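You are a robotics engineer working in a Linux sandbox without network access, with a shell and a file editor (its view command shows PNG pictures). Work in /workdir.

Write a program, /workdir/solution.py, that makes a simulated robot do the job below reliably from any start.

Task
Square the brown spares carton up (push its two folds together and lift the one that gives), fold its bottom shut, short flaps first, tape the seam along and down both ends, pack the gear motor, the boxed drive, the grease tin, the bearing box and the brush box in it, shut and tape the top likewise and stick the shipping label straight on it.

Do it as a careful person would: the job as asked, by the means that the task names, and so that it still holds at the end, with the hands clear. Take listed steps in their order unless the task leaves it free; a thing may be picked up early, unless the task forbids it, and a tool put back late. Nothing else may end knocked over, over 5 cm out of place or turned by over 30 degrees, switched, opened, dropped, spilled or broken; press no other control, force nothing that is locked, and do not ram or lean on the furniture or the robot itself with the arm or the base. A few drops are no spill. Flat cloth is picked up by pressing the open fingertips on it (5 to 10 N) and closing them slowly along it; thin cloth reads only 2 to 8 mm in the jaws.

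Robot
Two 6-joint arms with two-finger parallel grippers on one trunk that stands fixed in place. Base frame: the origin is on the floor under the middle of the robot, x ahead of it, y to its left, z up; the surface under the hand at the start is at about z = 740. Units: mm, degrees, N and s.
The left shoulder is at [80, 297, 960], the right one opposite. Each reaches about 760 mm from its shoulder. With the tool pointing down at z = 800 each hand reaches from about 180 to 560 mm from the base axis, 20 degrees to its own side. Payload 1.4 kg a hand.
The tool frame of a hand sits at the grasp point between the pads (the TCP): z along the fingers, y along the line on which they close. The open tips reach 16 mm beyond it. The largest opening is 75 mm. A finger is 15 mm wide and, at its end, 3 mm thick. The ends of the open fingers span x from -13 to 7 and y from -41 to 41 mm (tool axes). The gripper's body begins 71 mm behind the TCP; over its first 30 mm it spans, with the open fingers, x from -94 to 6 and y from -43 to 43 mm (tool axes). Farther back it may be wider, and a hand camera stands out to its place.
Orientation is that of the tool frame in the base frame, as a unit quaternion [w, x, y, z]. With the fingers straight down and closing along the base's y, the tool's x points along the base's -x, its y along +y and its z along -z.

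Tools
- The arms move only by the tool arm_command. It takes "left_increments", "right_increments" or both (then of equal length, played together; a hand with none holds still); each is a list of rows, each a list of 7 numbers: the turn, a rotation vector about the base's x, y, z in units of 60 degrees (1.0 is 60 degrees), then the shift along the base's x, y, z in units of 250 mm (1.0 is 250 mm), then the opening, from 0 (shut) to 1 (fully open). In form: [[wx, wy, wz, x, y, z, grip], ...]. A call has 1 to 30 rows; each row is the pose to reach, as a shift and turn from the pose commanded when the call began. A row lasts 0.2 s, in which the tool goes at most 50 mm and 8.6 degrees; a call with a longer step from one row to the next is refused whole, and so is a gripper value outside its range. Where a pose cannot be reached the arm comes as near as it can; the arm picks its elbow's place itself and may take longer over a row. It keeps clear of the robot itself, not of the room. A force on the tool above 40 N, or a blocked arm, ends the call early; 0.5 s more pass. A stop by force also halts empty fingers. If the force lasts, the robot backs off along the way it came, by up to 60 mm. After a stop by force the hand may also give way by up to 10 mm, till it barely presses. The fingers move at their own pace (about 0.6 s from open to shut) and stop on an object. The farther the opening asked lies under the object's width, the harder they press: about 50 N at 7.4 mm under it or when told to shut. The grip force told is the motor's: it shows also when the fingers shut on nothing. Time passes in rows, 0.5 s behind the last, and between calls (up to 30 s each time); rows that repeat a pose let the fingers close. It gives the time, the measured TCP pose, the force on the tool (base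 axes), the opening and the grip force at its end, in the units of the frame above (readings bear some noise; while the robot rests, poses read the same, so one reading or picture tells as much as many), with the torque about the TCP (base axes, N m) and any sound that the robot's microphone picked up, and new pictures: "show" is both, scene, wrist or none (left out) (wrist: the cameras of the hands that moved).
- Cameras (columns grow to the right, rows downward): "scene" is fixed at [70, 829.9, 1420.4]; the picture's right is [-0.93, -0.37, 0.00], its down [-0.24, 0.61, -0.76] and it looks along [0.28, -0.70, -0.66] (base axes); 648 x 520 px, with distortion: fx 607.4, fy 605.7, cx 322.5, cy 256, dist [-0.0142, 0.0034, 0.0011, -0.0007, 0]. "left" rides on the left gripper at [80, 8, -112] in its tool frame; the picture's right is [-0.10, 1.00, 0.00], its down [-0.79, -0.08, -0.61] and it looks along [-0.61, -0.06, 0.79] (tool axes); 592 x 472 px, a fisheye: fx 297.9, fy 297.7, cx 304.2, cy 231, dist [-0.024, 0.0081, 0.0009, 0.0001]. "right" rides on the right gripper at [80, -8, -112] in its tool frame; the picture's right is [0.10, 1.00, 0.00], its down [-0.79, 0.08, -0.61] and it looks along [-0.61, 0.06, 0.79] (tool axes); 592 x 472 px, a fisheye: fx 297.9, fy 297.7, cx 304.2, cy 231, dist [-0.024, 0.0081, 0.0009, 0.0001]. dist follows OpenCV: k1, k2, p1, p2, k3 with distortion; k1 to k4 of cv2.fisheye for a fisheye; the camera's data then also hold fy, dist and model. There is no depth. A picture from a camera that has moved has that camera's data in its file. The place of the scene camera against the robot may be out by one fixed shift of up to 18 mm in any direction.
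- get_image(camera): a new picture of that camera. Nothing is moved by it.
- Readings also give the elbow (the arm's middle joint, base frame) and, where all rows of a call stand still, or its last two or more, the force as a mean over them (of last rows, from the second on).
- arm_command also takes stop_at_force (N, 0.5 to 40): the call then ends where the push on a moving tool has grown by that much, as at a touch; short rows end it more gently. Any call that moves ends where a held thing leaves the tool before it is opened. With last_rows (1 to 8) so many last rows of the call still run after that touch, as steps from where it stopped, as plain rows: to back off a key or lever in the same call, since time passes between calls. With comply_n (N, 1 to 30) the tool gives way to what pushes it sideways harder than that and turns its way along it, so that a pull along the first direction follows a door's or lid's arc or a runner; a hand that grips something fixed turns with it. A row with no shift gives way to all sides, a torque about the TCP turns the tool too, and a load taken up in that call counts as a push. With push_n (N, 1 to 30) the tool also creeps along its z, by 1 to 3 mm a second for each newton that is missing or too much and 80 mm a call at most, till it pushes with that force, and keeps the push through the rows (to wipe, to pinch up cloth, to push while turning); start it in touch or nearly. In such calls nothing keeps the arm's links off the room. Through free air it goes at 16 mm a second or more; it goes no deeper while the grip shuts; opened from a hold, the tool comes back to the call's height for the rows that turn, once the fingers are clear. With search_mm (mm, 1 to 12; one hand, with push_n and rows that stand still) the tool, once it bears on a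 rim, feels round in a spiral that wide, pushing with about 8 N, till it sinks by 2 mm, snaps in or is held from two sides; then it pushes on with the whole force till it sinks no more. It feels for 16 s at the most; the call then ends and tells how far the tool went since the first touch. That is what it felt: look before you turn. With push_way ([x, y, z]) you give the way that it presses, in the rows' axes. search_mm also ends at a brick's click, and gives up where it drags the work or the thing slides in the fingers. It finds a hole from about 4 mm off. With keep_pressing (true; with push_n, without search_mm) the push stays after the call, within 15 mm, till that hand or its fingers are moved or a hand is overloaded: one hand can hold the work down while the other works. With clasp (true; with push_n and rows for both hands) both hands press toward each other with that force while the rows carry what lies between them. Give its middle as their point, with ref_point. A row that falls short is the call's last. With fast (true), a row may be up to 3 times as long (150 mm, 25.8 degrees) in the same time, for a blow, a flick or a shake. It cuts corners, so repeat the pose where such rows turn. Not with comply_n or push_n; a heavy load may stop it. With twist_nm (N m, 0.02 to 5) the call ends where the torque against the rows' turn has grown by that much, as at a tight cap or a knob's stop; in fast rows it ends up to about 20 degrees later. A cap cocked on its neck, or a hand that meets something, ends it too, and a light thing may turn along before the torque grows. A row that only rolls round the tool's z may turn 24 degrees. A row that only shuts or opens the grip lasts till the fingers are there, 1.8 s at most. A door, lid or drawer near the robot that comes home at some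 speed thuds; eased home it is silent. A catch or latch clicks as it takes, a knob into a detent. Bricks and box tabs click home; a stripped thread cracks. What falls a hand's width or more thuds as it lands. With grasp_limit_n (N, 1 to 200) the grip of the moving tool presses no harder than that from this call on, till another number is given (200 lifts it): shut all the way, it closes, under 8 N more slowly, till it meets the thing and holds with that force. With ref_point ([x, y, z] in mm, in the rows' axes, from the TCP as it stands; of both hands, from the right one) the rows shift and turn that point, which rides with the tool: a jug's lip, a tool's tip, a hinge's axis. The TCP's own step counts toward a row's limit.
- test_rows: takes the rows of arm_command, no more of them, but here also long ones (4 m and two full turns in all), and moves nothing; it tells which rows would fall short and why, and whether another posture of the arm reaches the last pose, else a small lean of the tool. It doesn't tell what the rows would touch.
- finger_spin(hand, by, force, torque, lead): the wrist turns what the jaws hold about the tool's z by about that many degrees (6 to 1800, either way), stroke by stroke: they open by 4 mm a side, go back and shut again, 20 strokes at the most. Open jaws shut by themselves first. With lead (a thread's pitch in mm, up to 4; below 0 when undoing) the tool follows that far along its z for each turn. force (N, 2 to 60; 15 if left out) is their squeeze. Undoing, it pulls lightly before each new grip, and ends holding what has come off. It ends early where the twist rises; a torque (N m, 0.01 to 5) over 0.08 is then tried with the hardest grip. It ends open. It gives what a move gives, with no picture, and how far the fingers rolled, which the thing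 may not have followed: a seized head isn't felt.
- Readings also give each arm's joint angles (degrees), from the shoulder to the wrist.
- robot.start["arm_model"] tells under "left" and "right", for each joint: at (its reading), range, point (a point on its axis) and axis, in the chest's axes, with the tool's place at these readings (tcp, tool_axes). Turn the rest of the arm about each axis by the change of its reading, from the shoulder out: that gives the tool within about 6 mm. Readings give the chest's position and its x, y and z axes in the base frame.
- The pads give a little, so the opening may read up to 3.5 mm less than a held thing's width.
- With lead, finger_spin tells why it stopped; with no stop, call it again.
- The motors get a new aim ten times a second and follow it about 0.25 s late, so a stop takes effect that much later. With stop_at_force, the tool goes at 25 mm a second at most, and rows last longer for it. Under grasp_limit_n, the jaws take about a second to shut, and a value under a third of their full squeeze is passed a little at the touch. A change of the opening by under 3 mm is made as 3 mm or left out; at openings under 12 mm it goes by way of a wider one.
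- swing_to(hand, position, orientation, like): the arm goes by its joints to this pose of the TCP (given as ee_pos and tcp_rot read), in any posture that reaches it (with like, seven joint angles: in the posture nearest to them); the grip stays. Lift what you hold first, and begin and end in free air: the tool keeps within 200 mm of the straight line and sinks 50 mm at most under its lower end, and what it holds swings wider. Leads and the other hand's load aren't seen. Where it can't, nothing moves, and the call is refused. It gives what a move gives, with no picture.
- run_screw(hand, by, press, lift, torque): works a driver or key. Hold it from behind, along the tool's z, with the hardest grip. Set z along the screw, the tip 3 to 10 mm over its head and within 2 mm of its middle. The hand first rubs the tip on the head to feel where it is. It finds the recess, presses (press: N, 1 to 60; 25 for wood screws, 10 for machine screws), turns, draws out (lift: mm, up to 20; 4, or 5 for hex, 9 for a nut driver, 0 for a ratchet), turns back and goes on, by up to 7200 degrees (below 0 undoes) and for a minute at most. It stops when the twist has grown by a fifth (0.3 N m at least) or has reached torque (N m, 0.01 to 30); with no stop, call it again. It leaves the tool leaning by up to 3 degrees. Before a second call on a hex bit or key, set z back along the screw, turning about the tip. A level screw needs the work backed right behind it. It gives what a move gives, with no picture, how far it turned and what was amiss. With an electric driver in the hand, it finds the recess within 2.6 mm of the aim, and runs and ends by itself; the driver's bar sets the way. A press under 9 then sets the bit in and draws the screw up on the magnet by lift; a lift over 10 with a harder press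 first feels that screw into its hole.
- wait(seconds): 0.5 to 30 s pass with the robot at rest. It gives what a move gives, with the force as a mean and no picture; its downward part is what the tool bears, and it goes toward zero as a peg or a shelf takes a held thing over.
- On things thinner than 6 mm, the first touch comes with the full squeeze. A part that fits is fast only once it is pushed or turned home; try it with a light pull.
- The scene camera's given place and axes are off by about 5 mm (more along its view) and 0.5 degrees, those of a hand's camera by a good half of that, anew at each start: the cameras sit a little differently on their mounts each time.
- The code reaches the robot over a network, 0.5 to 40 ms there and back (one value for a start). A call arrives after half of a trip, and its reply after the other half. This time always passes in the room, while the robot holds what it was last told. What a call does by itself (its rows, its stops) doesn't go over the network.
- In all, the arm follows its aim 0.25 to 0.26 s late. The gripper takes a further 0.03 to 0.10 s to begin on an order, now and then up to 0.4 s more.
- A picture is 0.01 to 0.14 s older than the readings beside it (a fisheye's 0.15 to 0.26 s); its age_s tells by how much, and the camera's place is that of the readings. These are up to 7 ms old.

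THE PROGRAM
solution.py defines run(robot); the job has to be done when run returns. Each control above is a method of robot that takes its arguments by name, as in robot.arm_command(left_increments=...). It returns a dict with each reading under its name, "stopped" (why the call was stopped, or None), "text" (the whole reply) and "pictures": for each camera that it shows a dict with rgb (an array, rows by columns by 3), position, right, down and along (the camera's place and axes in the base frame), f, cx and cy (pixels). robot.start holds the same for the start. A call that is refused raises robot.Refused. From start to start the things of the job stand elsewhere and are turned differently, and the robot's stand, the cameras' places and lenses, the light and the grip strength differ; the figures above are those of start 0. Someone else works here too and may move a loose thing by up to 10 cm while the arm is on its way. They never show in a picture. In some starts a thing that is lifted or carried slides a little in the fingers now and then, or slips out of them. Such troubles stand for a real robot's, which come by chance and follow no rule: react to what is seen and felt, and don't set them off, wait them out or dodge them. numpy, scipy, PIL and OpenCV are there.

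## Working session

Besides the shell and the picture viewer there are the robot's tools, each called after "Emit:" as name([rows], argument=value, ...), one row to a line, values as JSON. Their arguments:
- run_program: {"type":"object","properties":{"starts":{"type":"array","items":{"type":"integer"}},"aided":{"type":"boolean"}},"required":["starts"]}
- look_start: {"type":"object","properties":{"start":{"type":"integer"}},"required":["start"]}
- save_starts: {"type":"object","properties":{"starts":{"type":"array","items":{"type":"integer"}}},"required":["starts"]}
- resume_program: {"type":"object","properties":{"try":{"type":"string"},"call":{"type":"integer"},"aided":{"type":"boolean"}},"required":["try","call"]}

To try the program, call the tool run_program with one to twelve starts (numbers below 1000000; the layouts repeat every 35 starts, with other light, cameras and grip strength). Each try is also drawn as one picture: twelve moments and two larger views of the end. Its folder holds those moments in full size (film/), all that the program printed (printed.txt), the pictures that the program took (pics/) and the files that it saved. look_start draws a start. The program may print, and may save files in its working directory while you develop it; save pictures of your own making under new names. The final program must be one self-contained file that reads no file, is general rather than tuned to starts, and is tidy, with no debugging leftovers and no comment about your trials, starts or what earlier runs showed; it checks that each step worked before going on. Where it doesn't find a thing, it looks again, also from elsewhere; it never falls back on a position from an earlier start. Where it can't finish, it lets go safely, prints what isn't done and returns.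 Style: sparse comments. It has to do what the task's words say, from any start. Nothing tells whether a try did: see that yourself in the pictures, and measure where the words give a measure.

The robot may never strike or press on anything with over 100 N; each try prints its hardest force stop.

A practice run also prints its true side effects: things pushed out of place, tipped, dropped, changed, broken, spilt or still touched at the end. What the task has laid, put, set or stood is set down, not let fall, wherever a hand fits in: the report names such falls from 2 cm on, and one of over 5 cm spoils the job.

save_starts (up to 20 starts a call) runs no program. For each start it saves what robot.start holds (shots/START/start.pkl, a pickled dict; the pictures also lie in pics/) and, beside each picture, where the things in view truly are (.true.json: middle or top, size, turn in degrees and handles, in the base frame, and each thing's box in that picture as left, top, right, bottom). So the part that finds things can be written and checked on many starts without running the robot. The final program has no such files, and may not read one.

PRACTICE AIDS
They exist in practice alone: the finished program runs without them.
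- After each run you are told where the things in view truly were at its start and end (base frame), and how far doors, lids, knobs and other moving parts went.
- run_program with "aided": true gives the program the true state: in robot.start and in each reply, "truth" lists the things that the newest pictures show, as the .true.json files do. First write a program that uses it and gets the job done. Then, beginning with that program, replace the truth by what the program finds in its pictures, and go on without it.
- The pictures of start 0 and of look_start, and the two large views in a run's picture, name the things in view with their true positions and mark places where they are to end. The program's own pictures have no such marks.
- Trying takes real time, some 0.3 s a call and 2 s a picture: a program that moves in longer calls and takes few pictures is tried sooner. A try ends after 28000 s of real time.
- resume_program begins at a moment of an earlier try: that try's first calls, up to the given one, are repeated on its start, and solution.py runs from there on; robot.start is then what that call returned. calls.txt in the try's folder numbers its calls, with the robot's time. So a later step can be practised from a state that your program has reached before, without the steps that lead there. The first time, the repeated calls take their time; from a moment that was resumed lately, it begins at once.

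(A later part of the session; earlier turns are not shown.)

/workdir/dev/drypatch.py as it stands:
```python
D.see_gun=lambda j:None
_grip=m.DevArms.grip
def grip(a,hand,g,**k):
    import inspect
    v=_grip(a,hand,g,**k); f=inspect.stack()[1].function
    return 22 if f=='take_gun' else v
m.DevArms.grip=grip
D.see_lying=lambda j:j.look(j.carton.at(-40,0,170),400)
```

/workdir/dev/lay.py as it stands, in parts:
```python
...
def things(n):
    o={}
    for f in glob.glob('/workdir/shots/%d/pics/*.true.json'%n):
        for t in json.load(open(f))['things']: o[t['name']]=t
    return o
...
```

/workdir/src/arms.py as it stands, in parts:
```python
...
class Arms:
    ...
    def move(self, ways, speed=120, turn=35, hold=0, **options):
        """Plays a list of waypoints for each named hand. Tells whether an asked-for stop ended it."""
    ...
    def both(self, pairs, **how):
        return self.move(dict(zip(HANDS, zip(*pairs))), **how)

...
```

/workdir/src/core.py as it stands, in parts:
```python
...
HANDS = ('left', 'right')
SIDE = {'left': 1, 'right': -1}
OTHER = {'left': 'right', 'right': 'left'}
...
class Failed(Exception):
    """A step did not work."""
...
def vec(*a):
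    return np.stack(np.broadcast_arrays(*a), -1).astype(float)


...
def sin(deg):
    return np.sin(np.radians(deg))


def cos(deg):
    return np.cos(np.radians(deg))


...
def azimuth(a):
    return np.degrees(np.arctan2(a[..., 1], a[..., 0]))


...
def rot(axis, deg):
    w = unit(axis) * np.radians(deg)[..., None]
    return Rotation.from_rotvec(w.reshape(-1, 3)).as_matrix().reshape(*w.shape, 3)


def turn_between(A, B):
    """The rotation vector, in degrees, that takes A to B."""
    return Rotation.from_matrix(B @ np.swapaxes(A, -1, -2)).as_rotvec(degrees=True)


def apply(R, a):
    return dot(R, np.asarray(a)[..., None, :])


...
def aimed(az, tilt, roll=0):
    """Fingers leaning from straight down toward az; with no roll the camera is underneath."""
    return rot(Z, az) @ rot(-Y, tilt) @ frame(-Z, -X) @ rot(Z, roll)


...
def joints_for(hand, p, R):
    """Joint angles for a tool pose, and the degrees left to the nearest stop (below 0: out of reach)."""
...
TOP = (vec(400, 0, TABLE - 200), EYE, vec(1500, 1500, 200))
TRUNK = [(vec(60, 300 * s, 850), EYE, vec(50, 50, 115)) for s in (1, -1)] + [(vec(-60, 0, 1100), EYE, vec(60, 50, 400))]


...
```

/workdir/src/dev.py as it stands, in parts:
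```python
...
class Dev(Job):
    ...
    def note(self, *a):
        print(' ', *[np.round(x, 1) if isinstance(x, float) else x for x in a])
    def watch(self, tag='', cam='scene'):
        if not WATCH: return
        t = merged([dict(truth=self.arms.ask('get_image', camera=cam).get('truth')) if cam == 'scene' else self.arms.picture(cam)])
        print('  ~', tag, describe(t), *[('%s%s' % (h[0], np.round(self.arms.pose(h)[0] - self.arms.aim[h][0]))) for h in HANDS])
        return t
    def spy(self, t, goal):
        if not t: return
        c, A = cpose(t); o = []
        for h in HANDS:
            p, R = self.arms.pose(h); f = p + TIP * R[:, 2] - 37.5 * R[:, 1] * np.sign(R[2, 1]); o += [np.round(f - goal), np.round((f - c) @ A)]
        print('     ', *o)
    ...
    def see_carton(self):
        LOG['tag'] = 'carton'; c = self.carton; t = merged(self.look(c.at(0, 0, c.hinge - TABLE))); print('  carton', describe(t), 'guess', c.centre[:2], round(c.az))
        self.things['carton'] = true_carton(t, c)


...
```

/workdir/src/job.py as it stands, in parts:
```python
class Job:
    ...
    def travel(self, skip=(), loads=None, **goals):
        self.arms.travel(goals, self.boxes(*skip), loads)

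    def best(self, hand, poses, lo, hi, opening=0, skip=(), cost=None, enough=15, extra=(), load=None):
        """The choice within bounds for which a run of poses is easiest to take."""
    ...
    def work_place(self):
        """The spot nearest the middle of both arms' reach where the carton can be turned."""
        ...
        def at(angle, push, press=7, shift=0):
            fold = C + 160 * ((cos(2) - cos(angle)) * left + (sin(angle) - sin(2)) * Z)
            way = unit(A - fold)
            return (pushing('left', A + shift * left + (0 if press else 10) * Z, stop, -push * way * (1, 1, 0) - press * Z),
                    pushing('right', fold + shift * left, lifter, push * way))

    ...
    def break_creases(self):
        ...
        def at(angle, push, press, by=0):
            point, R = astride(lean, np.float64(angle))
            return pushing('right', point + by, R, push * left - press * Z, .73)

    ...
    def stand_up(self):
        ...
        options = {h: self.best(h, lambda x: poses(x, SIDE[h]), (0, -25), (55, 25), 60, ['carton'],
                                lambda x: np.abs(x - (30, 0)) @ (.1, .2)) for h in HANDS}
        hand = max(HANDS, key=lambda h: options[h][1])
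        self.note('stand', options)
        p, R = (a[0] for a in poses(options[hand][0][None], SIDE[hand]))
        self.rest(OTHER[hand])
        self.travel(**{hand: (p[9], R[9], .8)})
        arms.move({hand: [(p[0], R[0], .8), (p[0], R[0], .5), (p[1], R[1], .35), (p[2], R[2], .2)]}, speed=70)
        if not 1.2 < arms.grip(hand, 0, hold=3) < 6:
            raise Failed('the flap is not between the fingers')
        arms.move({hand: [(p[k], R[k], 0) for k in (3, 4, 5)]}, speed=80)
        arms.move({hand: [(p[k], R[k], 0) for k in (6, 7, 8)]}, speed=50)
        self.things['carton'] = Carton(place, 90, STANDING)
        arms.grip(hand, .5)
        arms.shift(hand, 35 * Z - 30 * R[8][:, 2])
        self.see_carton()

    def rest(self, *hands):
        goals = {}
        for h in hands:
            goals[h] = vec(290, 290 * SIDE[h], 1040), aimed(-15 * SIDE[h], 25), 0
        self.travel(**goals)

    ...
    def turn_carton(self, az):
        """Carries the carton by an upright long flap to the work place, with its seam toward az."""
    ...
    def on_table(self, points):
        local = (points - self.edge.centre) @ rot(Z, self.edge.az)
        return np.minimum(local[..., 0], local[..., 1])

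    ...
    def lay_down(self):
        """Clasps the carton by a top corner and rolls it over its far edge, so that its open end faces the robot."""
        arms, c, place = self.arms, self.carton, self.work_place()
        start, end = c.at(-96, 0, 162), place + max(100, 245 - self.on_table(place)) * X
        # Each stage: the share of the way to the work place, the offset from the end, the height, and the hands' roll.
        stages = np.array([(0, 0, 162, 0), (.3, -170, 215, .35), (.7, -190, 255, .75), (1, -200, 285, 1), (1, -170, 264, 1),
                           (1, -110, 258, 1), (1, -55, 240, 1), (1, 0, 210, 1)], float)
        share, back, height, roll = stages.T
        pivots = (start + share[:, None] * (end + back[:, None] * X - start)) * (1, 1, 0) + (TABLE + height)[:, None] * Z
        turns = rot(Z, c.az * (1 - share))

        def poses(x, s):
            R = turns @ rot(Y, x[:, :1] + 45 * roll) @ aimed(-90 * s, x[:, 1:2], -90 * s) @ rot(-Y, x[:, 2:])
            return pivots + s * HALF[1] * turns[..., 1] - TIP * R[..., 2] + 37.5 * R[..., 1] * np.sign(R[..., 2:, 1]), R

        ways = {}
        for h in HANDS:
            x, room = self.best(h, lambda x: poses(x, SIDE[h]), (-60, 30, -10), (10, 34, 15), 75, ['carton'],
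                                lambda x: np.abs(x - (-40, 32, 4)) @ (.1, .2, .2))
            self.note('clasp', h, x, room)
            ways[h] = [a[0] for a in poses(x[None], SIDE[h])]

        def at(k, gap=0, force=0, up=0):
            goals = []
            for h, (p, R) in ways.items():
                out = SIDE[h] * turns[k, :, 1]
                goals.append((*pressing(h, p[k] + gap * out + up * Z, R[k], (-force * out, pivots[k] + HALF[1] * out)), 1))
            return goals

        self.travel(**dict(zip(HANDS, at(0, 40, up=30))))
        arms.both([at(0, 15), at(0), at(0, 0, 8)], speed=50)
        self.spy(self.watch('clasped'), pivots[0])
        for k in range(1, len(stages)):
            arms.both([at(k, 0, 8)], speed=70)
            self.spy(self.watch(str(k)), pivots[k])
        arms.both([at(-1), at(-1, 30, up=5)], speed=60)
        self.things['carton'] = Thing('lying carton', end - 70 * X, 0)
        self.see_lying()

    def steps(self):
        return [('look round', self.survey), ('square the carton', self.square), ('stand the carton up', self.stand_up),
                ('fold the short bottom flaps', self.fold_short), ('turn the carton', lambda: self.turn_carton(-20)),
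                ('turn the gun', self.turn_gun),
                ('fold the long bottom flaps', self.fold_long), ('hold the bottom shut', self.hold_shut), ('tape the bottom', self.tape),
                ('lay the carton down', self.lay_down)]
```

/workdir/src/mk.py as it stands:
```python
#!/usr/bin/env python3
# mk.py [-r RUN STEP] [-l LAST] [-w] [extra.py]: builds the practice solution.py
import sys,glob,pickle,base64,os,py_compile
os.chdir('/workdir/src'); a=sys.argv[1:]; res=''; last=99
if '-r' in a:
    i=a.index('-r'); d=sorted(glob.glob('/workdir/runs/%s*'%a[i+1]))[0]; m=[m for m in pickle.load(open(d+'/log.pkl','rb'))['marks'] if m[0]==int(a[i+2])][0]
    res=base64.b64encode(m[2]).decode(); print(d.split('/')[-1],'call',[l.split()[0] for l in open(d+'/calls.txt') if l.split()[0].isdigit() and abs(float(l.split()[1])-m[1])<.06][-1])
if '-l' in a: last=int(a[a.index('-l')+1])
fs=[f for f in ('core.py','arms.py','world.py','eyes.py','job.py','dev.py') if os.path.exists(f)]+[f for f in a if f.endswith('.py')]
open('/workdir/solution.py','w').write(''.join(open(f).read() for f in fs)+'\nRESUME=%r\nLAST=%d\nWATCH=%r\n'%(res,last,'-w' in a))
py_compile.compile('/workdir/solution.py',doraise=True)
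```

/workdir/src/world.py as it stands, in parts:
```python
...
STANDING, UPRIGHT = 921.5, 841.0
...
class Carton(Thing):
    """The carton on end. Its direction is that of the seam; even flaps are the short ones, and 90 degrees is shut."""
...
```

```bash
cd /workdir/src; python - <<'E'
s=open('job.py').read()
s=s.replace("""        stages = np.array([(0, 0, 162, 0), (.3, -170, 215, .35), (.7, -190, 255, .75), (1, -200, 285, 1), (1, -170, 264, 1),
                           (1, -110, 258, 1), (1, -55, 240, 1), (1, 0, 210, 1)], float)""",
"""        stages = np.array([(0, 0, 162, 0), (.3, -160, 215, 8), (.7, -170, 255, 16), (1, -180, 280, 22), (1, -150, 266, 22),
                           (1, -100, 258, 22), (1, -50, 241, 22), (1, 0, 216, 22)], float)""")
s=s.replace("x[:, :1] + 45 * roll","x[:, :1] + roll").replace("(-40, 32, 4)","(-30, 32, 4)").replace("max(100, 245 - self.on_table(place))","max(100, 235 - self.on_table(place))")
s=s.replace("""        self.spy(self.watch('clasped'), pivots[0])
        for k in range(1, len(stages)):
            arms.both([at(k, 0, 8)], speed=70)
            self.spy(self.watch(str(k)), pivots[k])
""","""        arms.both([at(k, 0, 8) for k in range(1, len(stages))], speed=65)
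        self.watch('laid')
""").replace("end - 70 * X","end - 76 * X")
new='''    def set_upright(self):
        """Takes the lying carton by a long flap and stands it on its bottom, with the seam across."""
        arms, c, place = self.arms, self.carton, self.work_place()
        share, height = vec(0, 0, .15, .35, .55, .75, .9, 1, 1), vec(118.5, 135, 160, 172, 172, 155, 130, 108, 92.5)
        centres = c.centre + share[:, None] * (place - c.centre) + height[:, None] * Z
        options = []
        for hand, side, az in product(HANDS, (1, -1), (90, -90)):
            A = rot(Z, c.az + share * (az - c.az)) @ rot(Y, 90 * share)

            def poses(x):
                p, R = centres + apply(A, vec(-74, 81.7 * side, x[:, 1:])), A @ aimed(0, x[:, :1])
                ends = [0, -1]
                return np.hstack([p, p[:, ends] - 50 * A[ends, :, 0]]), np.hstack([R, R[:, ends]])

            x, room = self.best(hand, poses, (45, -20), (95, 65), 50, ['carton'], lambda x: np.abs(x - (70, 30)) @ (.1, .05),
                                extra=[(c.at(0, 0, 235), rot(Z, c.az), vec(92, 83, 0))][:0])
            options.append((min(room, 15) - np.abs(x - (70, 30)) @ (.1, .05), hand, *(a[0] for a in poses(x[None])), x, side, az))
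        self.note('upright', [(round(o[0]), o[1][0], *o[4].round(), *o[5:]) for o in options])
        _, hand, p, R = max(options, key=lambda option: option[0])[:4]
        self.rest(OTHER[hand])
        self.travel(**{hand: (p[-2], R[-2], .6)})
        arms.move({hand: [(p[0], R[0], .6)]}, speed=70)
        self.pinch(hand)
        arms.move({hand: [(a, b, 0) for a, b in zip(p[1:-3], R[1:-3])]}, speed=80, turn=28)
        self.watch('hanging')
        arms.move({hand: [(p[-3], R[-3], 0)]}, speed=30)
        self.things['carton'] = Carton(place, 90, UPRIGHT)
        arms.grip(hand, .5)
        arms.move({hand: [(p[-1], R[-1], .5)]})
        self.see_carton()

    def pinch(self, hand):
        if not 1.2 < self.arms.grip(hand, 0, hold=3) < 6:
            raise Failed('the flap is not between the fingers')

    def steps(self):'''
s=s.replace('    def steps(self):',new).replace("('lay the carton down', self.lay_down)]","('lay the carton down', self.lay_down), ('set the carton upright', self.set_upright)]")
s=s.replace(""",
                                extra=[(c.at(0, 0, 235), rot(Z, c.az), vec(92, 83, 0))][:0])""",")")
s=s.replace("""        if not 1.2 < arms.grip(hand, 0, hold=3) < 6:
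            raise Failed('the flap is not between the fingers')
""","        self.pinch(hand)\n")
open('job.py','w').write(s)
E
./mk.py; cd ../dev; python dry.py 5 0 9 22 2>&1 | grep -v '^\[\|opened\|fork\|folded\|held\|stand\|turn\|park' | sed 's/np.float64//g'; cd ../src; ./mk.py -w -r 061 9
```

```text
== start 5
  clasp left [-30.  32.   4.] 18.1
  clasp right [-30.  32.   4.] 18.1
  upright [(-3, 'l', (53.0), (65.0), 1, 90), (-45, 'l', (91.0), (-20.0), 1, -90), (-54, 'l', (45.0), (-20.0), -1, 90), (3, 'l', (90.0), (5.0), -1, -90), (3, 'r', (90.0), (5.0), 1, 90), (-54, 'r', (45.0), (-20.0), 1, -90), (-45, 'r', (91.0), (-20.0), -1, 90), (-3, 'r', (53.0), (65.0), -1, -90)]
  sim 260 s, cpu 11 s
== start 0
  clasp left [-30.  32.   4.] 18.1
  clasp right [-29.9  32.    4. ] 18.0
  upright [(-3, 'l', (52.0), (65.0), 1, 90), (-45, 'l', (91.0), (-20.0), 1, -90), (-54, 'l', (45.0), (-20.0), -1, 90), (3, 'l', (90.0), (4.0), -1, -90), (3, 'r', (90.0), (4.0), 1, 90), (-54, 'r', (45.0), (-20.0), 1, -90), (-45, 'r', (91.0), (-20.0), -1, 90), (-3, 'r', (52.0), (65.0), -1, -90)]
  sim 261 s, cpu 11 s
== start 9
MISSING ['label feeder']
  clasp left [-52.  32.   4.] 15.0
  clasp right [-52.3  32.    4. ] 15.2
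  upright [(-5, 'l', (66.0), (10.0), 1, 90), (-90, 'l', (95.0), (-20.0), 1, -90), (-115, 'l', (53.0), (-20.0), -1, 90), (-3, 'l', (92.0), (-20.0), -1, -90), (-3, 'r', (93.0), (-20.0), 1, 90), (-116, 'r', (51.0), (-20.0), 1, -90), (-91, 'r', (95.0), (-20.0), -1, 90), (-5, 'r', (65.0), (9.0), -1, -90)]
  !! REACH ('set the carton upright', 'left') 2 [388.  21. 956.] [ 44.  45.  47.  86.  88. -46.]
  sim 267 s, cpu 10 s
== start 22
MISSING ['label feeder']
  clasp left [-52.  32.   4.] 15.0
  clasp right [-52.3  32.    4. ] 15.2
  upright [(-5, 'l', (66.0), (10.0), 1, 90), (-90, 'l', (95.0), (-20.0), 1, -90), (-115, 'l', (53.0), (-20.0), -1, 90), (-3, 'l', (92.0), (-20.0), -1, -90), (-3, 'r', (93.0), (-20.0), 1, 90), (-116, 'r', (51.0), (-20.0), 1, -90), (-91, 'r', (95.0), (-20.0), -1, 90), (-5, 'r', (65.0), (9.0), -1, -90)]
  !! REACH ('set the carton upright', 'left') 2 [388.  21. 956.] [ 44.  45.  47.  86.  88. -46.]
  sim 272 s, cpu 10 s
061_start5 call 130
```

```bash
cd /workdir/src; python - <<'E'
s=open('job.py').read()
a=s.index('    def set_upright'); b=s.index("        self.rest(OTHER[hand])\n        self.travel(**{hand: (p[-2]")
s=s[:a]+'''    def set_upright(self):
        """Takes the lying carton by a long flap and stands it on its bottom, with the seam across."""
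        arms, c, place = self.arms, self.carton, self.work_place()
        tip, yaw = vec(0, 0, 0, 10, 27, 45, 63, 80, 90, 90), vec(0, 0, .3, .55, .75, .88, .95, 1, 1, 1)
        height = 118.5 * cos(tip) + 92.5 * sin(tip) + vec(0, *[16] * 8, 0)
        centres = c.centre + yaw[:, None] * (place - c.centre) + height[:, None] * Z
        options = []
        for hand in HANDS:
            A = rot(Z, c.az + yaw * (-90 * SIDE[hand] - c.az)) @ rot(Y, tip)

            def poses(x):
                p, R = centres + apply(A, vec(-74, -81.7 * SIDE[hand], x[:, 1:])), A @ aimed(0, x[:, :1])
                return np.hstack([p, p[:, (0, -1)] - 50 * A[(0, -1), :, 0]]), np.hstack([R, R[:, (0, -1)]])

            x, room = self.best(hand, poses, (45, -20), (95, 65), 50, ['carton'], lambda x: np.abs(x - (75, 20)) @ (.1, .05))
            options.append((room, hand, *(a[0] for a in poses(x[None])), x))
        self.note('upright', [(round(o[0]), o[1][0], o[4]) for o in options])
        _, hand, p, R = max(options, key=lambda option: option[0])[:4]
'''+s[b:]
open('job.py','w').write(s)
E
./mk.py; cd ../dev; python dry.py 5 9  2>&1 | grep -v '^\[\|opened\|fork\|folded\|held\|stand\|turn\|park' | sed 's/np.float64//g'; cd ../src; ./mk.py -w -r 061 9
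```

```text
== start 5
  clasp left [-30.  32.   4.] 18.1
  clasp right [-30.  32.   4.] 18.1
  upright [(1, 'l', array([87.8, 18.7])), (1, 'r', array([87.8, 18.9]))]
  !! REACH ('set the carton upright', 'left') 1 [299. -39. 893.] [ 71.  28. 151. -87. 134.   2.]
  sim 260 s, cpu 10 s
== start 9
MISSING ['label feeder']
  clasp left [-52.  32.   4.] 15.0
  clasp right [-52.3  32.    4. ] 15.2
  upright [(-3, 'l', array([ 89.1, -20. ])), (-3, 'r', array([ 89.4, -20. ]))]
  !! REACH ('set the carton upright', 'left') 0 [403. -35. 842.] [ 53.  44. 138. -88. 116.   0.]
  sim 266 s, cpu 9 s
061_start5 call 130
```

```bash
cd /workdir/src; python - <<'E'
s=open('job.py').read()
a=s.index('    def set_upright'); b=s.index("        self.rest(OTHER[hand])\n        self.travel(**{hand: (p[-2]")
s=s[:a]+'''    def set_upright(self):
        """Takes the lying carton by a long flap and stands it on its bottom."""
        arms, c, place = self.arms, self.carton, self.work_place()
        tip, share = vec(0, 0, 10, 27, 45, 63, 80, 90, 90), vec(0, 0, .2, .45, .7, .9, 1, 1, 1)
        height = 118.5 * cos(tip) + 92.5 * sin(tip) + vec(0, *[16] * 7, 0)
        centres = c.centre + share[:, None] * (place - c.centre) + height[:, None] * Z
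        options = []
        for hand in HANDS:
            def poses(x):
                A = rot(Z, c.az + share * (SIDE[hand] * x[:, 2:] - c.az)) @ rot(Y, tip)
                p, R = centres + apply(A, vec(-74, 81.7 * SIDE[hand], x[:, 1:2])), A @ aimed(0, x[:, :1])
                return np.hstack([p, p[:, (0, -1)] - 50 * A[:, (0, -1), :, 0]]), np.hstack([R, R[:, (0, -1)]])

            x, room = self.best(hand, poses, (45, -20, 0), (90, 65, 90), 50, ['carton'], lambda x: np.abs(x - (65, 25, 60)) @ (.1, .05, .02))
            options.append((room, hand, *(a[0] for a in poses(x[None])), SIDE[hand] * x[2], x))
        self.note('upright', [(round(o[0]), o[1][0], o[5]) for o in options])
        _, hand, p, R, az = max(options, key=lambda option: option[0])[:5]
'''+s[b:]
s=s.replace("Carton(place, 90, UPRIGHT)","Carton(place, az, UPRIGHT)")
s=s.replace("('set the carton upright', self.set_upright)]","('set the carton upright', self.set_upright),\n                ('turn the carton', lambda: self.turn_carton(90))]")
open('job.py','w').write(s)
E
./mk.py; cd ../dev; python dry.py 5 9  2>&1 | grep -v '^\[\|opened\|fork\|folded\|held\|stand\|park' | sed 's/np.float64//g'; cd ../src; ./mk.py -w -r 061 9
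```

```text
== start 5
  turn 12.7 left 160.0
  clasp left [-30.  32.   4.] 18.1
  clasp right [-30.  32.   4.] 18.1
Traceback (most recent call last):
  File "/workdir/dev/dry.py", line 39, in <module>
    print('== start',n); t=time.time(); r=R(n); m.LOG.update(shots=[],marks=[]); m.run(r)
                                                                                 ~~~~~^^^
  File "/workdir/solution.py", line 1017, in run
    LOG['tag'] = name; print('[%d] %s t=%.0f' % (k, name, job.arms.read['time_s'])); step()
                                                                                     ~~~~^^
  File "/workdir/solution.py", line 878, in set_upright
    x, room = self.best(hand, poses, (45, -20, 0), (90, 65, 90), 50, ['carton'], lambda x: np.abs(x - (65, 25, 60)) @ (.1, .05, .02))
              ~~~~~~~~~^^^^^^^^^^^^^^^^^^^^^^^^^^^^^^^^^^^^^^^^^^^^^^^^^^^^^^^^^^^^^^^^^^^^^^^^^^^^^^^^^^^^^^^^^^^^^^^^^^^^^^^^^^^^^^
  File "/workdir/solution.py", line 486, in best
    x = search(score, lo, hi, size=120)[0]
        ~~~~~~^^^^^^^^^^^^^^^^^^^^^^^^^
  File "/workdir/solution.py", line 95, in search
    s = score(x)
  File "/workdir/solution.py", line 484, in score
    return np.minimum(ease(hand, *poses(x), balls, boxes).min(-1), enough) - (cost(x) if cost else 0)
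                                  ~~~~~^^^
  File "/workdir/solution.py", line 876, in poses
    return np.hstack([p, p[:, (0, -1)] - 50 * A[:, (0, -1), :, 0]]), np.hstack([R, R[:, (0, -1)]])
                         ~~~~~~~~~~~~~~^~~~~~~~~~~~~~~~~~~~~~~~~~
ValueError: operands could not be broadcast together with shapes (360,2,3) (2,360,3) 
061_start5 call 130
```

```bash
cd /workdir/src; sed -i 's/50 \* A\[:, (0, -1), :, 0\]/50 * A[..., 0][:, (0, -1)]/' job.py; ./mk.py; cd ../dev; python dry.py 5 9  2>&1 | grep -v '^\[\|opened\|fork\|folded\|held\|stand\|park' | sed 's/np.float64//g' | tail -20; cd ../src; ./mk.py -w -r 061 9
```

```text
== start 5
  turn 12.7 left 160.0
  clasp left [-30.  32.   4.] 18.1
  clasp right [-30.  32.   4.] 18.1
  upright [(15, 'l', array([ 63.1, -10.5,  54.3])), (15, 'r', array([ 63.1, -10.6,  54.7]))]
  turn 14.1 left 90.0
  sim 274 s, cpu 9 s
== start 9
MISSING ['label feeder']
  turn 12.4 left 160.0
  clasp left [-52.  32.   4.] 15.0
  clasp right [-52.3  32.    4. ] 15.2
  upright [(9, 'l', array([ 56.2, -20. ,  61.8])), (9, 'r', array([ 55.8, -20. ,  61.3]))]
  turn 13.8 left 90.0
  sim 282 s, cpu 9 s
061_start5 call 130
```

Emit:
resume_program(try="061_start5", call=130, aided=true)

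```text
start 5: the program ran to its end; ended at 264 s after 11 calls; force stops 0; side effects: none; picture: runs/066_start5/film.png
truly, at the start (base frame, mm): brown spares carton middle [385.0, 80.0, 742.0], turned -90.0 degrees; gear motor middle [311.0, -405.0, 760.0], turned -94.0 degrees; brown spares carton inside top [340.0, 80.0, 823.0], turned -90.0 degrees; boxed drive middle [587.0, 87.0, 756.0], turned -173.0 degrees; grease tin middle [374.0, -472.0, 760.0], turned 178.0 degrees; bearing box middle [252.0, 440.0, 754.0], turned -60.0 degrees; brush box middle [502.0, 400.0, 751.0], turned -91.0 degrees; shipping label middle [505.0, 295.0, 815.0], turned -90.0 degrees; label feeder middle [531.0, 295.0, 777.0], turned -90.0 degrees; brown spares carton left wall middle [385.0, 115.0, 748.0], turned to 2.0 degrees (shut 90.0, open 0.0); red tape gun middle [409.0, -296.0, 769.0], turned 10.0 degrees; brown spares carton left bottom flap middle [298.0, 115.0, 748.0], turned to 0.0 degrees (shut 90.0, open 0.0); brown spares carton left top flap middle [472.0, 115.0, 748.0], turned to 0.0 degrees (shut 90.0, open 0.0); brown spares carton front bottom flap middle [294.0, 80.0, 742.0], turned to 0.0 degrees (shut 90.0, open 0.0); brown spares carton front top flap middle [476.0, 80.0, 742.0], turned to 0.0 degrees (shut 90.0, open 0.0); brown spares carton right bottom flap middle [298.0, -115.0, 745.0], turned to -0.0 degrees (shut 90.0, open 0.0)
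truly, at the end (base frame, mm): brown spares carton middle [451.0, -83.0, 859.0], turned -90.0 degrees; gear motor middle [311.0, -405.0, 760.0], turned -94.0 degrees; boxed drive middle [587.0, 87.0, 756.0], turned -173.0 degrees; grease tin middle [374.0, -472.0, 760.0], turned 178.0 degrees; bearing box middle [252.0, 440.0, 754.0], turned -60.0 degrees; brush box middle [502.0, 400.0, 751.0], turned -91.0 degrees; shipping label middle [505.0, 295.0, 815.0], turned -90.0 degrees; brown spares carton back top flap middle [358.0, 80.0, 859.0], turned to -0.0 degrees (shut 90.0, open 0.0); brown spares carton left top flap middle [363.0, 0.0, 975.0], turned to -0.0 degrees (shut 90.0, open 0.0); brown spares carton right top flap middle [363.0, -3.0, 742.0], turned to 0.3 degrees (shut 90.0, open 0.0); brown spares carton front top flap middle [359.0, -83.0, 859.0], turned to 1.1 degrees (shut 90.0, open 0.0); brown spares carton back wall middle [449.0, 81.0, 859.0], turned to 89.4 degrees (shut 90.0, open 0.0); brown spares carton left wall middle [450.0, 0.0, 975.0], turned to 90.6 degrees (shut 90.0, open 0.0); brown spares carton right wall middle [450.0, -2.0, 742.0], turned to 90.6 degrees (shut 90.0, open 0.0); brown spares carton back bottom flap middle [500.0, 40.0, 859.0], turned to 90.3 degrees (shut 90.0, open 0.0); brown spares carton left bottom flap middle [497.0, 1.0, 935.0], turned to 90.0 degrees (shut 90.0, open 0.0)
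truly, parts that move: brown spares carton left wall turns from 90 (shut) to 0 (open) degrees: 2 at the start, 2 to 90.6 on the way, 90.6 at the end; brown spares carton left bottom flap turns from 90 (shut) to 0 (open) degrees: 0 at the start, 0 to 90 on the way, 90 at the end; brown spares carton left top flap turns from 90 (shut) to 0 (open) degrees: 0 at the start, 0 to 0 on the way, -0 at the end; brown spares carton front bottom flap turns from 90 (shut) to 0 (open) degrees: 0 at the start, 0 to 90.3 on the way, 90.3 at the end; brown spares carton front top flap turns from 90 (shut) to 0 (open) degrees: 0 at the start, 0 to 1.3 on the way, 1.1 at the end; brown spares carton right bottom flap turns from 90 (shut) to 0 (open) degrees: -0 at the start, -0 to 90 on the way, 90 at the end; brown spares carton back bottom flap turns from 90 (shut) to 0 (open) degrees: 90.3 at the start, 90.3 to 90.3 on the way, 90.3 at the end; brown spares carton back wall turns from 90 (shut) to 0 (open) degrees: 89.4 at the start, 89.4 to 89.4 on the way, 89.4 at the end
[9] lay the carton down t=237
  clasp left [-30.  32.   4.] 18.1
  clasp right [-30.  32.   4.] 18.1
  ~ laid c[448.  -1. 859.] az-0 tip91 lean-0 w[90.6] bb=90 fb=90 lb=90 rb=90 l[  7.  34. -11.] r[  4. -32. -10.]
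  lying c[450.  -1. 859.] az0 tip90 lean-0 w[90.6] bb=90 fb=90 lb=90 rb=90 guess [409.  -0.] 0
[10] set the carton upright t=257
  upright [(15, 'l', array([ 62.8, -10.3,  54.4])), (15, 'r', array([62.6, -9.6, 54.8]))]
   >> 264 left hand out of reach, approached as far as the arm can: ro the arm would meet the robot's body; short by 13.0 mm and 6.0 degrees)
FAILED the left hand fell short ['set_upright:883', 'travel:476', 'travel:370']
```

```bash
cd /workdir; grep -n "robot's body" -r runs/*/printed.txt | cut -c1-220 | head; cat > /tmp/x.py <<'E'

def exp(self):
    arms = self.arms
    self.rest('left', 'right')
    def test(h, p, R):
        P, Q = arms.aim[h][:2]
        r = arms.robot.test_rows(**{h + '_increments': [[*map(float, turn_between(Q, R) / 60), *map(float, (p - P) / 250), .6]]})['text']
        return r
    print(test('left', vec(275, 81, 850), aimed(0, 63)))
    for tilt in (30, 45, 60, 75):
        for y in (0, 81, 160):
            row = []
            for z in (820, 850, 900, 960):
                for x in range(200, 420, 20):
                    t = test('left', vec(x, y, z), aimed(0, tilt))
                    if 'body' not in t and 'itself' not in t: break
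                q = joints_for('left', vec(x, y, z), aimed(0, tilt))[0]
                row.append('%d:%d' % (z, x))
            print(tilt, y, *row, q)
Dev.set_upright = exp
E
cd src; ./mk.py -l 11 -r 066 10 /tmp/x.py; head -12 ../runs/066_start5/calls.txt | cut -c1-100;  tail -4 ../runs/066_start5/calls.txt | cut -c1-100
```

```text
runs/066_start5/printed.txt:8:   >> 264 left hand out of reach, approached as far as the arm can: ro the arm would meet the robot's body; short by 13.0 mm and 6.0 degrees)
066_start5 call 139
1 1.4 s arm_command
2 1.4 s get_image
3 1.4 s get_image
4 2.5 s arm_command
5 2.6 s get_image
6 2.6 s get_image
7 5.2 s arm_command
8 5.2 s get_image
9 5.3 s get_image
10 6.6 s arm_command
11 8.3 s arm_command
12 10.6 s arm_command
138 257.1 s get_image
139 257.1 s get_image
140 260.1 s arm_command
141 264.4 s arm_command
```

Emit:
resume_program(try="066_start5", call=139, aided=true)

```text
start 5: the program ran to its end; ended at 261 s after 180 calls; force stops 0; side effects: none; picture: runs/067_start5/film.png
truly, at the start (base frame, mm): brown spares carton middle [385.0, 80.0, 742.0], turned -90.0 degrees; gear motor middle [311.0, -405.0, 760.0], turned -94.0 degrees; brown spares carton inside top [340.0, 80.0, 823.0], turned -90.0 degrees; boxed drive middle [587.0, 87.0, 756.0], turned -173.0 degrees; grease tin middle [374.0, -472.0, 760.0], turned 178.0 degrees; bearing box middle [252.0, 440.0, 754.0], turned -60.0 degrees; brush box middle [502.0, 400.0, 751.0], turned -91.0 degrees; shipping label middle [505.0, 295.0, 815.0], turned -90.0 degrees; label feeder middle [531.0, 295.0, 777.0], turned -90.0 degrees; brown spares carton left wall middle [385.0, 115.0, 748.0], turned to 2.0 degrees (shut 90.0, open 0.0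); red tape gun middle [409.0, -296.0, 769.0], turned 10.0 degrees; brown spares carton left bottom flap middle [298.0, 115.0, 748.0], turned to 0.0 degrees (shut 90.0, open 0.0); brown spares carton left top flap middle [472.0, 115.0, 748.0], turned to 0.0 degrees (shut 90.0, open 0.0); brown spares carton front bottom flap middle [294.0, 80.0, 742.0], turned to 0.0 degrees (shut 90.0, open 0.0); brown spares carton front top flap middle [476.0, 80.0, 742.0], turned to 0.0 degrees (shut 90.0, open 0.0); brown spares carton right bottom flap middle [298.0, -115.0, 745.0], turned to -0.0 degrees (shut 90.0, open 0.0)
truly, at the end (base frame, mm): brown spares carton middle [451.0, -83.0, 859.0], turned -90.0 degrees; gear motor middle [311.0, -405.0, 760.0], turned -94.0 degrees; boxed drive middle [587.0, 87.0, 756.0], turned -173.0 degrees; grease tin middle [374.0, -472.0, 760.0], turned 178.0 degrees; bearing box middle [252.0, 440.0, 754.0], turned -60.0 degrees; brush box middle [502.0, 400.0, 751.0], turned -91.0 degrees; shipping label middle [505.0, 295.0, 815.0], turned -90.0 degrees; brown spares carton front top flap middle [359.0, -83.0, 859.0], turned to 1.1 degrees (shut 90.0, open 0.0); brown spares carton back top flap middle [358.0, 80.0, 859.0], turned to -0.0 degrees (shut 90.0, open 0.0); brown spares carton left top flap middle [363.0, 0.0, 975.0], turned to -0.0 degrees (shut 90.0, open 0.0); brown spares carton back wall middle [449.0, 81.0, 859.0], turned to 89.4 degrees (shut 90.0, open 0.0); brown spares carton left wall middle [450.0, 0.0, 975.0], turned to 90.6 degrees (shut 90.0, open 0.0); label feeder middle [531.0, 295.0, 777.0], turned -90.0 degrees; brown spares carton left bottom flap middle [497.0, 1.0, 935.0], turned to 90.0 degrees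 (shut 90.0, open 0.0); brown spares carton front bottom flap middle [501.0, -42.0, 858.0], turned to 90.3 degrees (shut 90.0, open 0.0); red tape gun middle [517.0, -379.0, 769.0], turned -89.0 degrees
truly, parts that move: brown spares carton left wall turns from 90 (shut) to 0 (open) degrees: 2 at the start, 2 to 90.6 on the way, 90.6 at the end; brown spares carton left bottom flap turns from 90 (shut) to 0 (open) degrees: 0 at the start, 0 to 90 on the way, 90 at the end; brown spares carton left top flap turns from 90 (shut) to 0 (open) degrees: 0 at the start, 0 to 0 on the way, -0 at the end; brown spares carton front bottom flap turns from 90 (shut) to 0 (open) degrees: 0 at the start, 0 to 90.3 on the way, 90.3 at the end; brown spares carton front top flap turns from 90 (shut) to 0 (open) degrees: 0 at the start, 0 to 1.3 on the way, 1.1 at the end; brown spares carton right bottom flap turns from 90 (shut) to 0 (open) degrees: -0 at the start, -0 to 90 on the way, 90 at the end; brown spares carton back bottom flap turns from 90 (shut) to 0 (open) degrees: 90.3 at the start, 90.3 to 90.3 on the way, 90.3 at the end; brown spares carton back wall turns from 90 (shut) to 0 (open) degrees: 89.4 at the start, 89.4 to 89.4 on the way, 89.4 at the end
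[10] set the carton upright t=257
left hand would fall short: row 1 (row 1: the arm would meet the robot's body; short by 46.0 mm and 7.0 degrees; no clear posture reaches the last pose from here; it does with the tool turned by [-10.0, 21.0, -19.0] degrees about the base axes)
30 0 820:200 850:200 900:200 960:200 [ 72.4   6.7 102.4  61.1 118.5  69.9]
30 81 820:200 850:200 900:200 960:200 [ 66.6 -10.7 119.3  58.5 117.3  63.4]
30 160 820:220 850:200 900:200 960:200 [ 55.9 -28.5 131.2  59.3 114.4  51.9]
45 0 820:340 850:200 900:200 960:200 [ 79.9   5.  108.2  56.8 134.1  75.8]
45 81 820:340 850:200 900:200 960:200 [ 76.3 -13.4 125.4  54.7 133.4  70.9]
45 160 820:340 850:240 900:200 960:200 [ 69.1 -33.9 137.8  56.4 131.3  61.6]
60 0 820:340 850:340 900:200 960:200 [ 86.6   6.5 112.8  54.8 149.8  83.2]
60 81 820:340 850:340 900:200 960:200 [ 85.3 -12.  130.4  53.5 149.7  80.7]
60 160 820:340 850:340 900:240 960:200 [ 82.7 -33.5 143.3  57.7 149.2  75.6]
75 0 820:340 850:340 900:320 960:200 [ 91.8  12.4 114.5  59.7 164.9  96.8]
75 81 820:340 850:340 900:320 960:200 [ 92.4  -4.1 132.4  60.7 164.8  99.3]
75 160 820:340 850:340 900:320 960:240 [ 77.6 -39.5 157.1  23.7 160.6  49.7]
```

```bash
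cd /workdir; cat > /tmp/x.py <<'E'

def exp(self):
    arms = self.arms
    self.rest('left', 'right')
    def hit(h, p, R):
        P, Q = arms.aim[h][:2]
        r = arms.robot.test_rows(**{h + '_increments': [[*map(float, turn_between(Q, R) / 60), *map(float, (p - P) / 250), 0]]})['text']
        return 'body' in r
    def bis(f, a, b):
        if not f(a) or f(b): return 'x%d%d' % (f(a), f(b))
        for _ in range(6):
            m = (a + b) / 2
            if f(m): a = m
            else: b = m
        return round(b)
    D = lambda x, y, t=0: aimed(azimuth(vec(x - 60, y - 300, 0)), t)
    print('top', [bis(lambda z: hit('left', vec(x, y, z), D(x, y)), 760, 900) for x, y in ((100, 50), (50, 60), (120, 0))])
    print('front', [bis(lambda x: hit('left', vec(x, y, 790), aimed(-90 if y < 300 else 90, 0)), 100, 260) for y in (-30, 60, 540)])
    print('side', [bis(lambda y: hit('left', vec(x, y, 790), aimed(90, 20)), 480, 720) for x in (60, 110)])
    print('cam z', [bis(lambda z: hit('left', vec(260, 40, z), aimed(0, t)), 800, 960) for t in (45, 60, 75)])
    print('cam x', [bis(lambda x: hit('left', vec(x, 40, 820), aimed(0, t)), 260, 400) for t in (45, 60, 75)])
    print('post', [bis(lambda x: hit('left', vec(x, 0, z), aimed(-90, 20)), -40, 160) for z in (900, 1000, 1080)])
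Dev.set_upright = exp
E
cd src; ./mk.py -l 11 -r 066 10 /tmp/x.py
```

```text
066_start5 call 139
```

Emit:
resume_program(try="066_start5", call=139, aided=true)

```text
start 5: the program ran to its end; ended at 261 s after 132 calls; force stops 0; side effects: none; picture: runs/068_start5/film.png
truly, at the start (base frame, mm): brown spares carton middle [385.0, 80.0, 742.0], turned -90.0 degrees; gear motor middle [311.0, -405.0, 760.0], turned -94.0 degrees; brown spares carton inside top [340.0, 80.0, 823.0], turned -90.0 degrees; boxed drive middle [587.0, 87.0, 756.0], turned -173.0 degrees; grease tin middle [374.0, -472.0, 760.0], turned 178.0 degrees; bearing box middle [252.0, 440.0, 754.0], turned -60.0 degrees; brush box middle [502.0, 400.0, 751.0], turned -91.0 degrees; shipping label middle [505.0, 295.0, 815.0], turned -90.0 degrees; label feeder middle [531.0, 295.0, 777.0], turned -90.0 degrees; brown spares carton left wall middle [385.0, 115.0, 748.0], turned to 2.0 degrees (shut 90.0, open 0.0); red tape gun middle [409.0, -296.0, 769.0], turned 10.0 degrees; brown spares carton left bottom flap middle [298.0, 115.0, 748.0], turned to 0.0 degrees (shut 90.0, open 0.0); brown spares carton left top flap middle [472.0, 115.0, 748.0], turned to 0.0 degrees (shut 90.0, open 0.0); brown spares carton front bottom flap middle [294.0, 80.0, 742.0], turned to 0.0 degrees (shut 90.0, open 0.0); brown spares carton front top flap middle [476.0, 80.0, 742.0], turned to 0.0 degrees (shut 90.0, open 0.0); brown spares carton right bottom flap middle [298.0, -115.0, 745.0], turned to -0.0 degrees (shut 90.0, open 0.0)
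truly, at the end (base frame, mm): brown spares carton middle [451.0, -83.0, 859.0], turned -90.0 degrees; gear motor middle [311.0, -405.0, 760.0], turned -94.0 degrees; boxed drive middle [587.0, 87.0, 756.0], turned -173.0 degrees; grease tin middle [374.0, -472.0, 760.0], turned 178.0 degrees; bearing box middle [252.0, 440.0, 754.0], turned -60.0 degrees; brush box middle [502.0, 400.0, 751.0], turned -91.0 degrees; shipping label middle [505.0, 295.0, 815.0], turned -90.0 degrees; brown spares carton front top flap middle [359.0, -83.0, 859.0], turned to 1.1 degrees (shut 90.0, open 0.0); brown spares carton back top flap middle [358.0, 80.0, 859.0], turned to -0.0 degrees (shut 90.0, open 0.0); brown spares carton left top flap middle [363.0, 0.0, 975.0], turned to -0.0 degrees (shut 90.0, open 0.0); brown spares carton back wall middle [449.0, 81.0, 859.0], turned to 89.4 degrees (shut 90.0, open 0.0); brown spares carton left wall middle [450.0, 0.0, 975.0], turned to 90.6 degrees (shut 90.0, open 0.0); label feeder middle [531.0, 295.0, 777.0], turned -90.0 degrees; brown spares carton left bottom flap middle [497.0, 1.0, 935.0], turned to 90.0 degrees (shut 90.0, open 0.0); brown spares carton front bottom flap middle [501.0, -42.0, 858.0], turned to 90.3 degrees (shut 90.0, open 0.0); red tape gun middle [517.0, -379.0, 769.0], turned -89.0 degrees
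truly, parts that move: brown spares carton left wall turns from 90 (shut) to 0 (open) degrees: 2 at the start, 2 to 90.6 on the way, 90.6 at the end; brown spares carton left bottom flap turns from 90 (shut) to 0 (open) degrees: 0 at the start, 0 to 90 on the way, 90 at the end; brown spares carton left top flap turns from 90 (shut) to 0 (open) degrees: 0 at the start, 0 to 0 on the way, -0 at the end; brown spares carton front bottom flap turns from 90 (shut) to 0 (open) degrees: 0 at the start, 0 to 90.3 on the way, 90.3 at the end; brown spares carton front top flap turns from 90 (shut) to 0 (open) degrees: 0 at the start, 0 to 1.1 on the way, 1.1 at the end; brown spares carton right bottom flap turns from 90 (shut) to 0 (open) degrees: -0 at the start, -0 to -0 on the way, -0 at the end; brown spares carton back top flap turns from 90 (shut) to 0 (open) degrees: -0 at the start, -0 to -0 on the way, -0 at the end; brown spares carton back wall turns from 90 (shut) to 0 (open) degrees: 89.4 at the start, 89.4 to 89.4 on the way, 89.4 at the end
[10] set the carton upright t=257
top [876, 876, 876]
front [202, 202, 'x00']
side [585, 585]
cam z [848, 888, 928]
cam x [328, 334, 337]
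post [22, 22, 22]
```

```bash
cd /workdir/src; python - <<'E'
s=open('core.py').read()
s=s.replace("""TRUNK = [(vec(60, 300 * s, 850), EYE, vec(50, 50, 115)) for s in (1, -1)] + [(vec(-60, 0, 1100), EYE, vec(60, 50, 400))]""",
"""TRUNK = [(vec(60, 300 * s, 850), EYE, vec(50, 50, 115)) for s in (1, -1)] + [
    (vec(-80, 0, 1100), EYE, vec(55, 50, 400)), (vec(0, 0, 750), EYE, vec(148, 460, 98))]""")
open('core.py','w').write(s)
E
./mk.py; cd ../dev; python dry.py 5 9 0 2>&1 | grep -v '^\[\|opened\|folded\|held' | sed 's/np.float64//g' | tail -40; cd ../src; ./mk.py -w -r 066 10
```

```text
== start 5
  stand {'left': (array([40.3,  0. ]), (15.038097040147054)), 'right': (array([40.2,  0.1]), (14.999751536263112))}
  fork [30.1  0.  -0. ] 12.8
  turn 12.7 left 160.0
  park [ 520.4 -367.3  -85.2] 64.6
  fork [15.  12.4  0.3] 13.0
  clasp left [-30.  32.   4.] 18.1
  clasp right [-30.  32.   4.] 18.1
  upright [(14, 'l', array([45. ,  1.8, 59.7])), (14, 'r', array([45. ,  1.8, 59.7]))]
  turn 14.2 right -90.0
  sim 275 s, cpu 12 s
== start 9
MISSING ['label feeder']
  stand {'left': (array([55.,  0.]), (-7.162955649999221)), 'right': (array([55., -0.]), (-12.65279249480255))}
  fork [18.2  6.6  6.7] 12.7
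  turn 12.4 left 160.0
  park [ 446.9 -547.4   39.7] 60.3
  fork [14.8 21.  -0.1] 12.3
  clasp left [-52.  32.   4.] 15.0
  clasp right [-52.3  32.    4. ] 15.2
  upright [(9, 'l', array([ 56.2, -20. ,  61.8])), (9, 'r', array([ 55.8, -20. ,  61.3]))]
  turn 13.8 left 90.0
  !! REACH ('stand the carton up', 'left') 0 [530.  26. 932.] [ 19.  65.  24.  77.  39. -59.]
  sim 281 s, cpu 10 s
== start 0
  stand {'left': (array([42.8, -0. ]), (15.013778686523438)), 'right': (array([32.6,  0. ]), (7.612078654009963))}
  fork [30.1  0.  -0. ] 12.8
  turn 12.7 left 160.0
  park [ 244.4 -569.7   21.2] 65.0
  fork [15.  12.4  0.3] 13.0
  clasp left [-30.  32.   4.] 18.1
  clasp right [-29.9  32.    4. ] 18.0
  upright [(14, 'l', array([45. ,  1.8, 59.7])), (14, 'r', array([45. ,  1.8, 59.7]))]
  turn 14.2 right -90.0
  sim 276 s, cpu 11 s
066_start5 call 139
```

Emit:
resume_program(try="066_start5", call=139, aided=true)

```text
start 5: the program ran to its end; ended at 267 s after 4 calls; force stops 0; side effects: so carton front top is still touched; picture: runs/069_start5/film.png
truly, at the start (base frame, mm): brown spares carton middle [385.0, 80.0, 742.0], turned -90.0 degrees; gear motor middle [311.0, -405.0, 760.0], turned -94.0 degrees; brown spares carton inside top [340.0, 80.0, 823.0], turned -90.0 degrees; boxed drive middle [587.0, 87.0, 756.0], turned -173.0 degrees; grease tin middle [374.0, -472.0, 760.0], turned 178.0 degrees; bearing box middle [252.0, 440.0, 754.0], turned -60.0 degrees; brush box middle [502.0, 400.0, 751.0], turned -91.0 degrees; shipping label middle [505.0, 295.0, 815.0], turned -90.0 degrees; label feeder middle [531.0, 295.0, 777.0], turned -90.0 degrees; brown spares carton left wall middle [385.0, 115.0, 748.0], turned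 to 2.0 degrees (shut 90.0, open 0.0); red tape gun middle [409.0, -296.0, 769.0], turned 10.0 degrees; brown spares carton left bottom flap middle [298.0, 115.0, 748.0], turned to 0.0 degrees (shut 90.0, open 0.0); brown spares carton left top flap middle [472.0, 115.0, 748.0], turned to 0.0 degrees (shut 90.0, open 0.0); brown spares carton front bottom flap middle [294.0, 80.0, 742.0], turned to 0.0 degrees (shut 90.0, open 0.0); brown spares carton front top flap middle [476.0, 80.0, 742.0], turned to 0.0 degrees (shut 90.0, open 0.0); brown spares carton right bottom flap middle [298.0, -115.0, 745.0], turned to -0.0 degrees (shut 90.0, open 0.0)
truly, at the end (base frame, mm): brown spares carton middle [492.0, -73.0, 859.0], turned -82.0 degrees; gear motor middle [311.0, -405.0, 760.0], turned -94.0 degrees; brown spares carton inside top [524.0, 15.0, 858.0], turned -82.0 degrees; boxed drive middle [587.0, 87.0, 756.0], turned -173.0 degrees; grease tin middle [374.0, -472.0, 760.0], turned 178.0 degrees; bearing box middle [252.0, 440.0, 754.0], turned -60.0 degrees; brush box middle [502.0, 400.0, 751.0], turned -91.0 degrees; shipping label middle [505.0, 295.0, 815.0], turned -90.0 degrees; brown spares carton front top flap middle [401.0, -85.0, 859.0], turned to 1.2 degrees (shut 90.0, open 0.0); brown spares carton right top flap middle [394.0, -6.0, 742.0], turned to 0.3 degrees (shut 90.0, open 0.0); brown spares carton left top flap middle [393.0, -3.0, 975.0], turned to -0.0 degrees (shut 90.0, open 0.0); brown spares carton back top flap middle [378.0, 76.0, 859.0], turned to -0.0 degrees (shut 90.0, open 0.0); brown spares carton right wall middle [480.0, 7.0, 742.0], turned to 90.6 degrees (shut 90.0, open 0.0); brown spares carton front bottom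 flap middle [536.0, -25.0, 858.0], turned to 90.2 degrees (shut 90.0, open 0.0); brown spares carton left wall middle [480.0, 10.0, 975.0], turned to 90.6 degrees (shut 90.0, open 0.0); brown spares carton back wall middle [468.0, 89.0, 859.0], turned to 89.4 degrees (shut 90.0, open 0.0)
truly, parts that move: brown spares carton left wall turns from 90 (shut) to 0 (open) degrees: 2 at the start, 2 to 90.6 on the way, 90.6 at the end; brown spares carton left bottom flap turns from 90 (shut) to 0 (open) degrees: 0 at the start, 0 to 90 on the way, 90 at the end; brown spares carton left top flap turns from 90 (shut) to 0 (open) degrees: 0 at the start, 0 to 0 on the way, -0 at the end; brown spares carton front bottom flap turns from 90 (shut) to 0 (open) degrees: 0 at the start, 0 to 90.3 on the way, 90.2 at the end; brown spares carton front top flap turns from 90 (shut) to 0 (open) degrees: 0 at the start, 0 to 1.2 on the way, 1.2 at the end; brown spares carton right bottom flap turns from 90 (shut) to 0 (open) degrees: -0 at the start, -0 to 90 on the way, 90 at the end; brown spares carton back top flap turns from 90 (shut) to 0 (open) degrees: -0 at the start, -0 to -0 on the way, -0 at the end; brown spares carton back wall turns from 90 (shut) to 0 (open) degrees: 89.4 at the start, 89.4 to 89.4 on the way, 89.4 at the end
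[10] set the carton upright t=257
  upright [(13, 'l', array([45. ,  1.7, 60. ])), (14, 'r', array([45. ,  1.7, 59.8]))]
FAILED the flap is not between the fingers ['set_upright:886', 'pinch:897']
```

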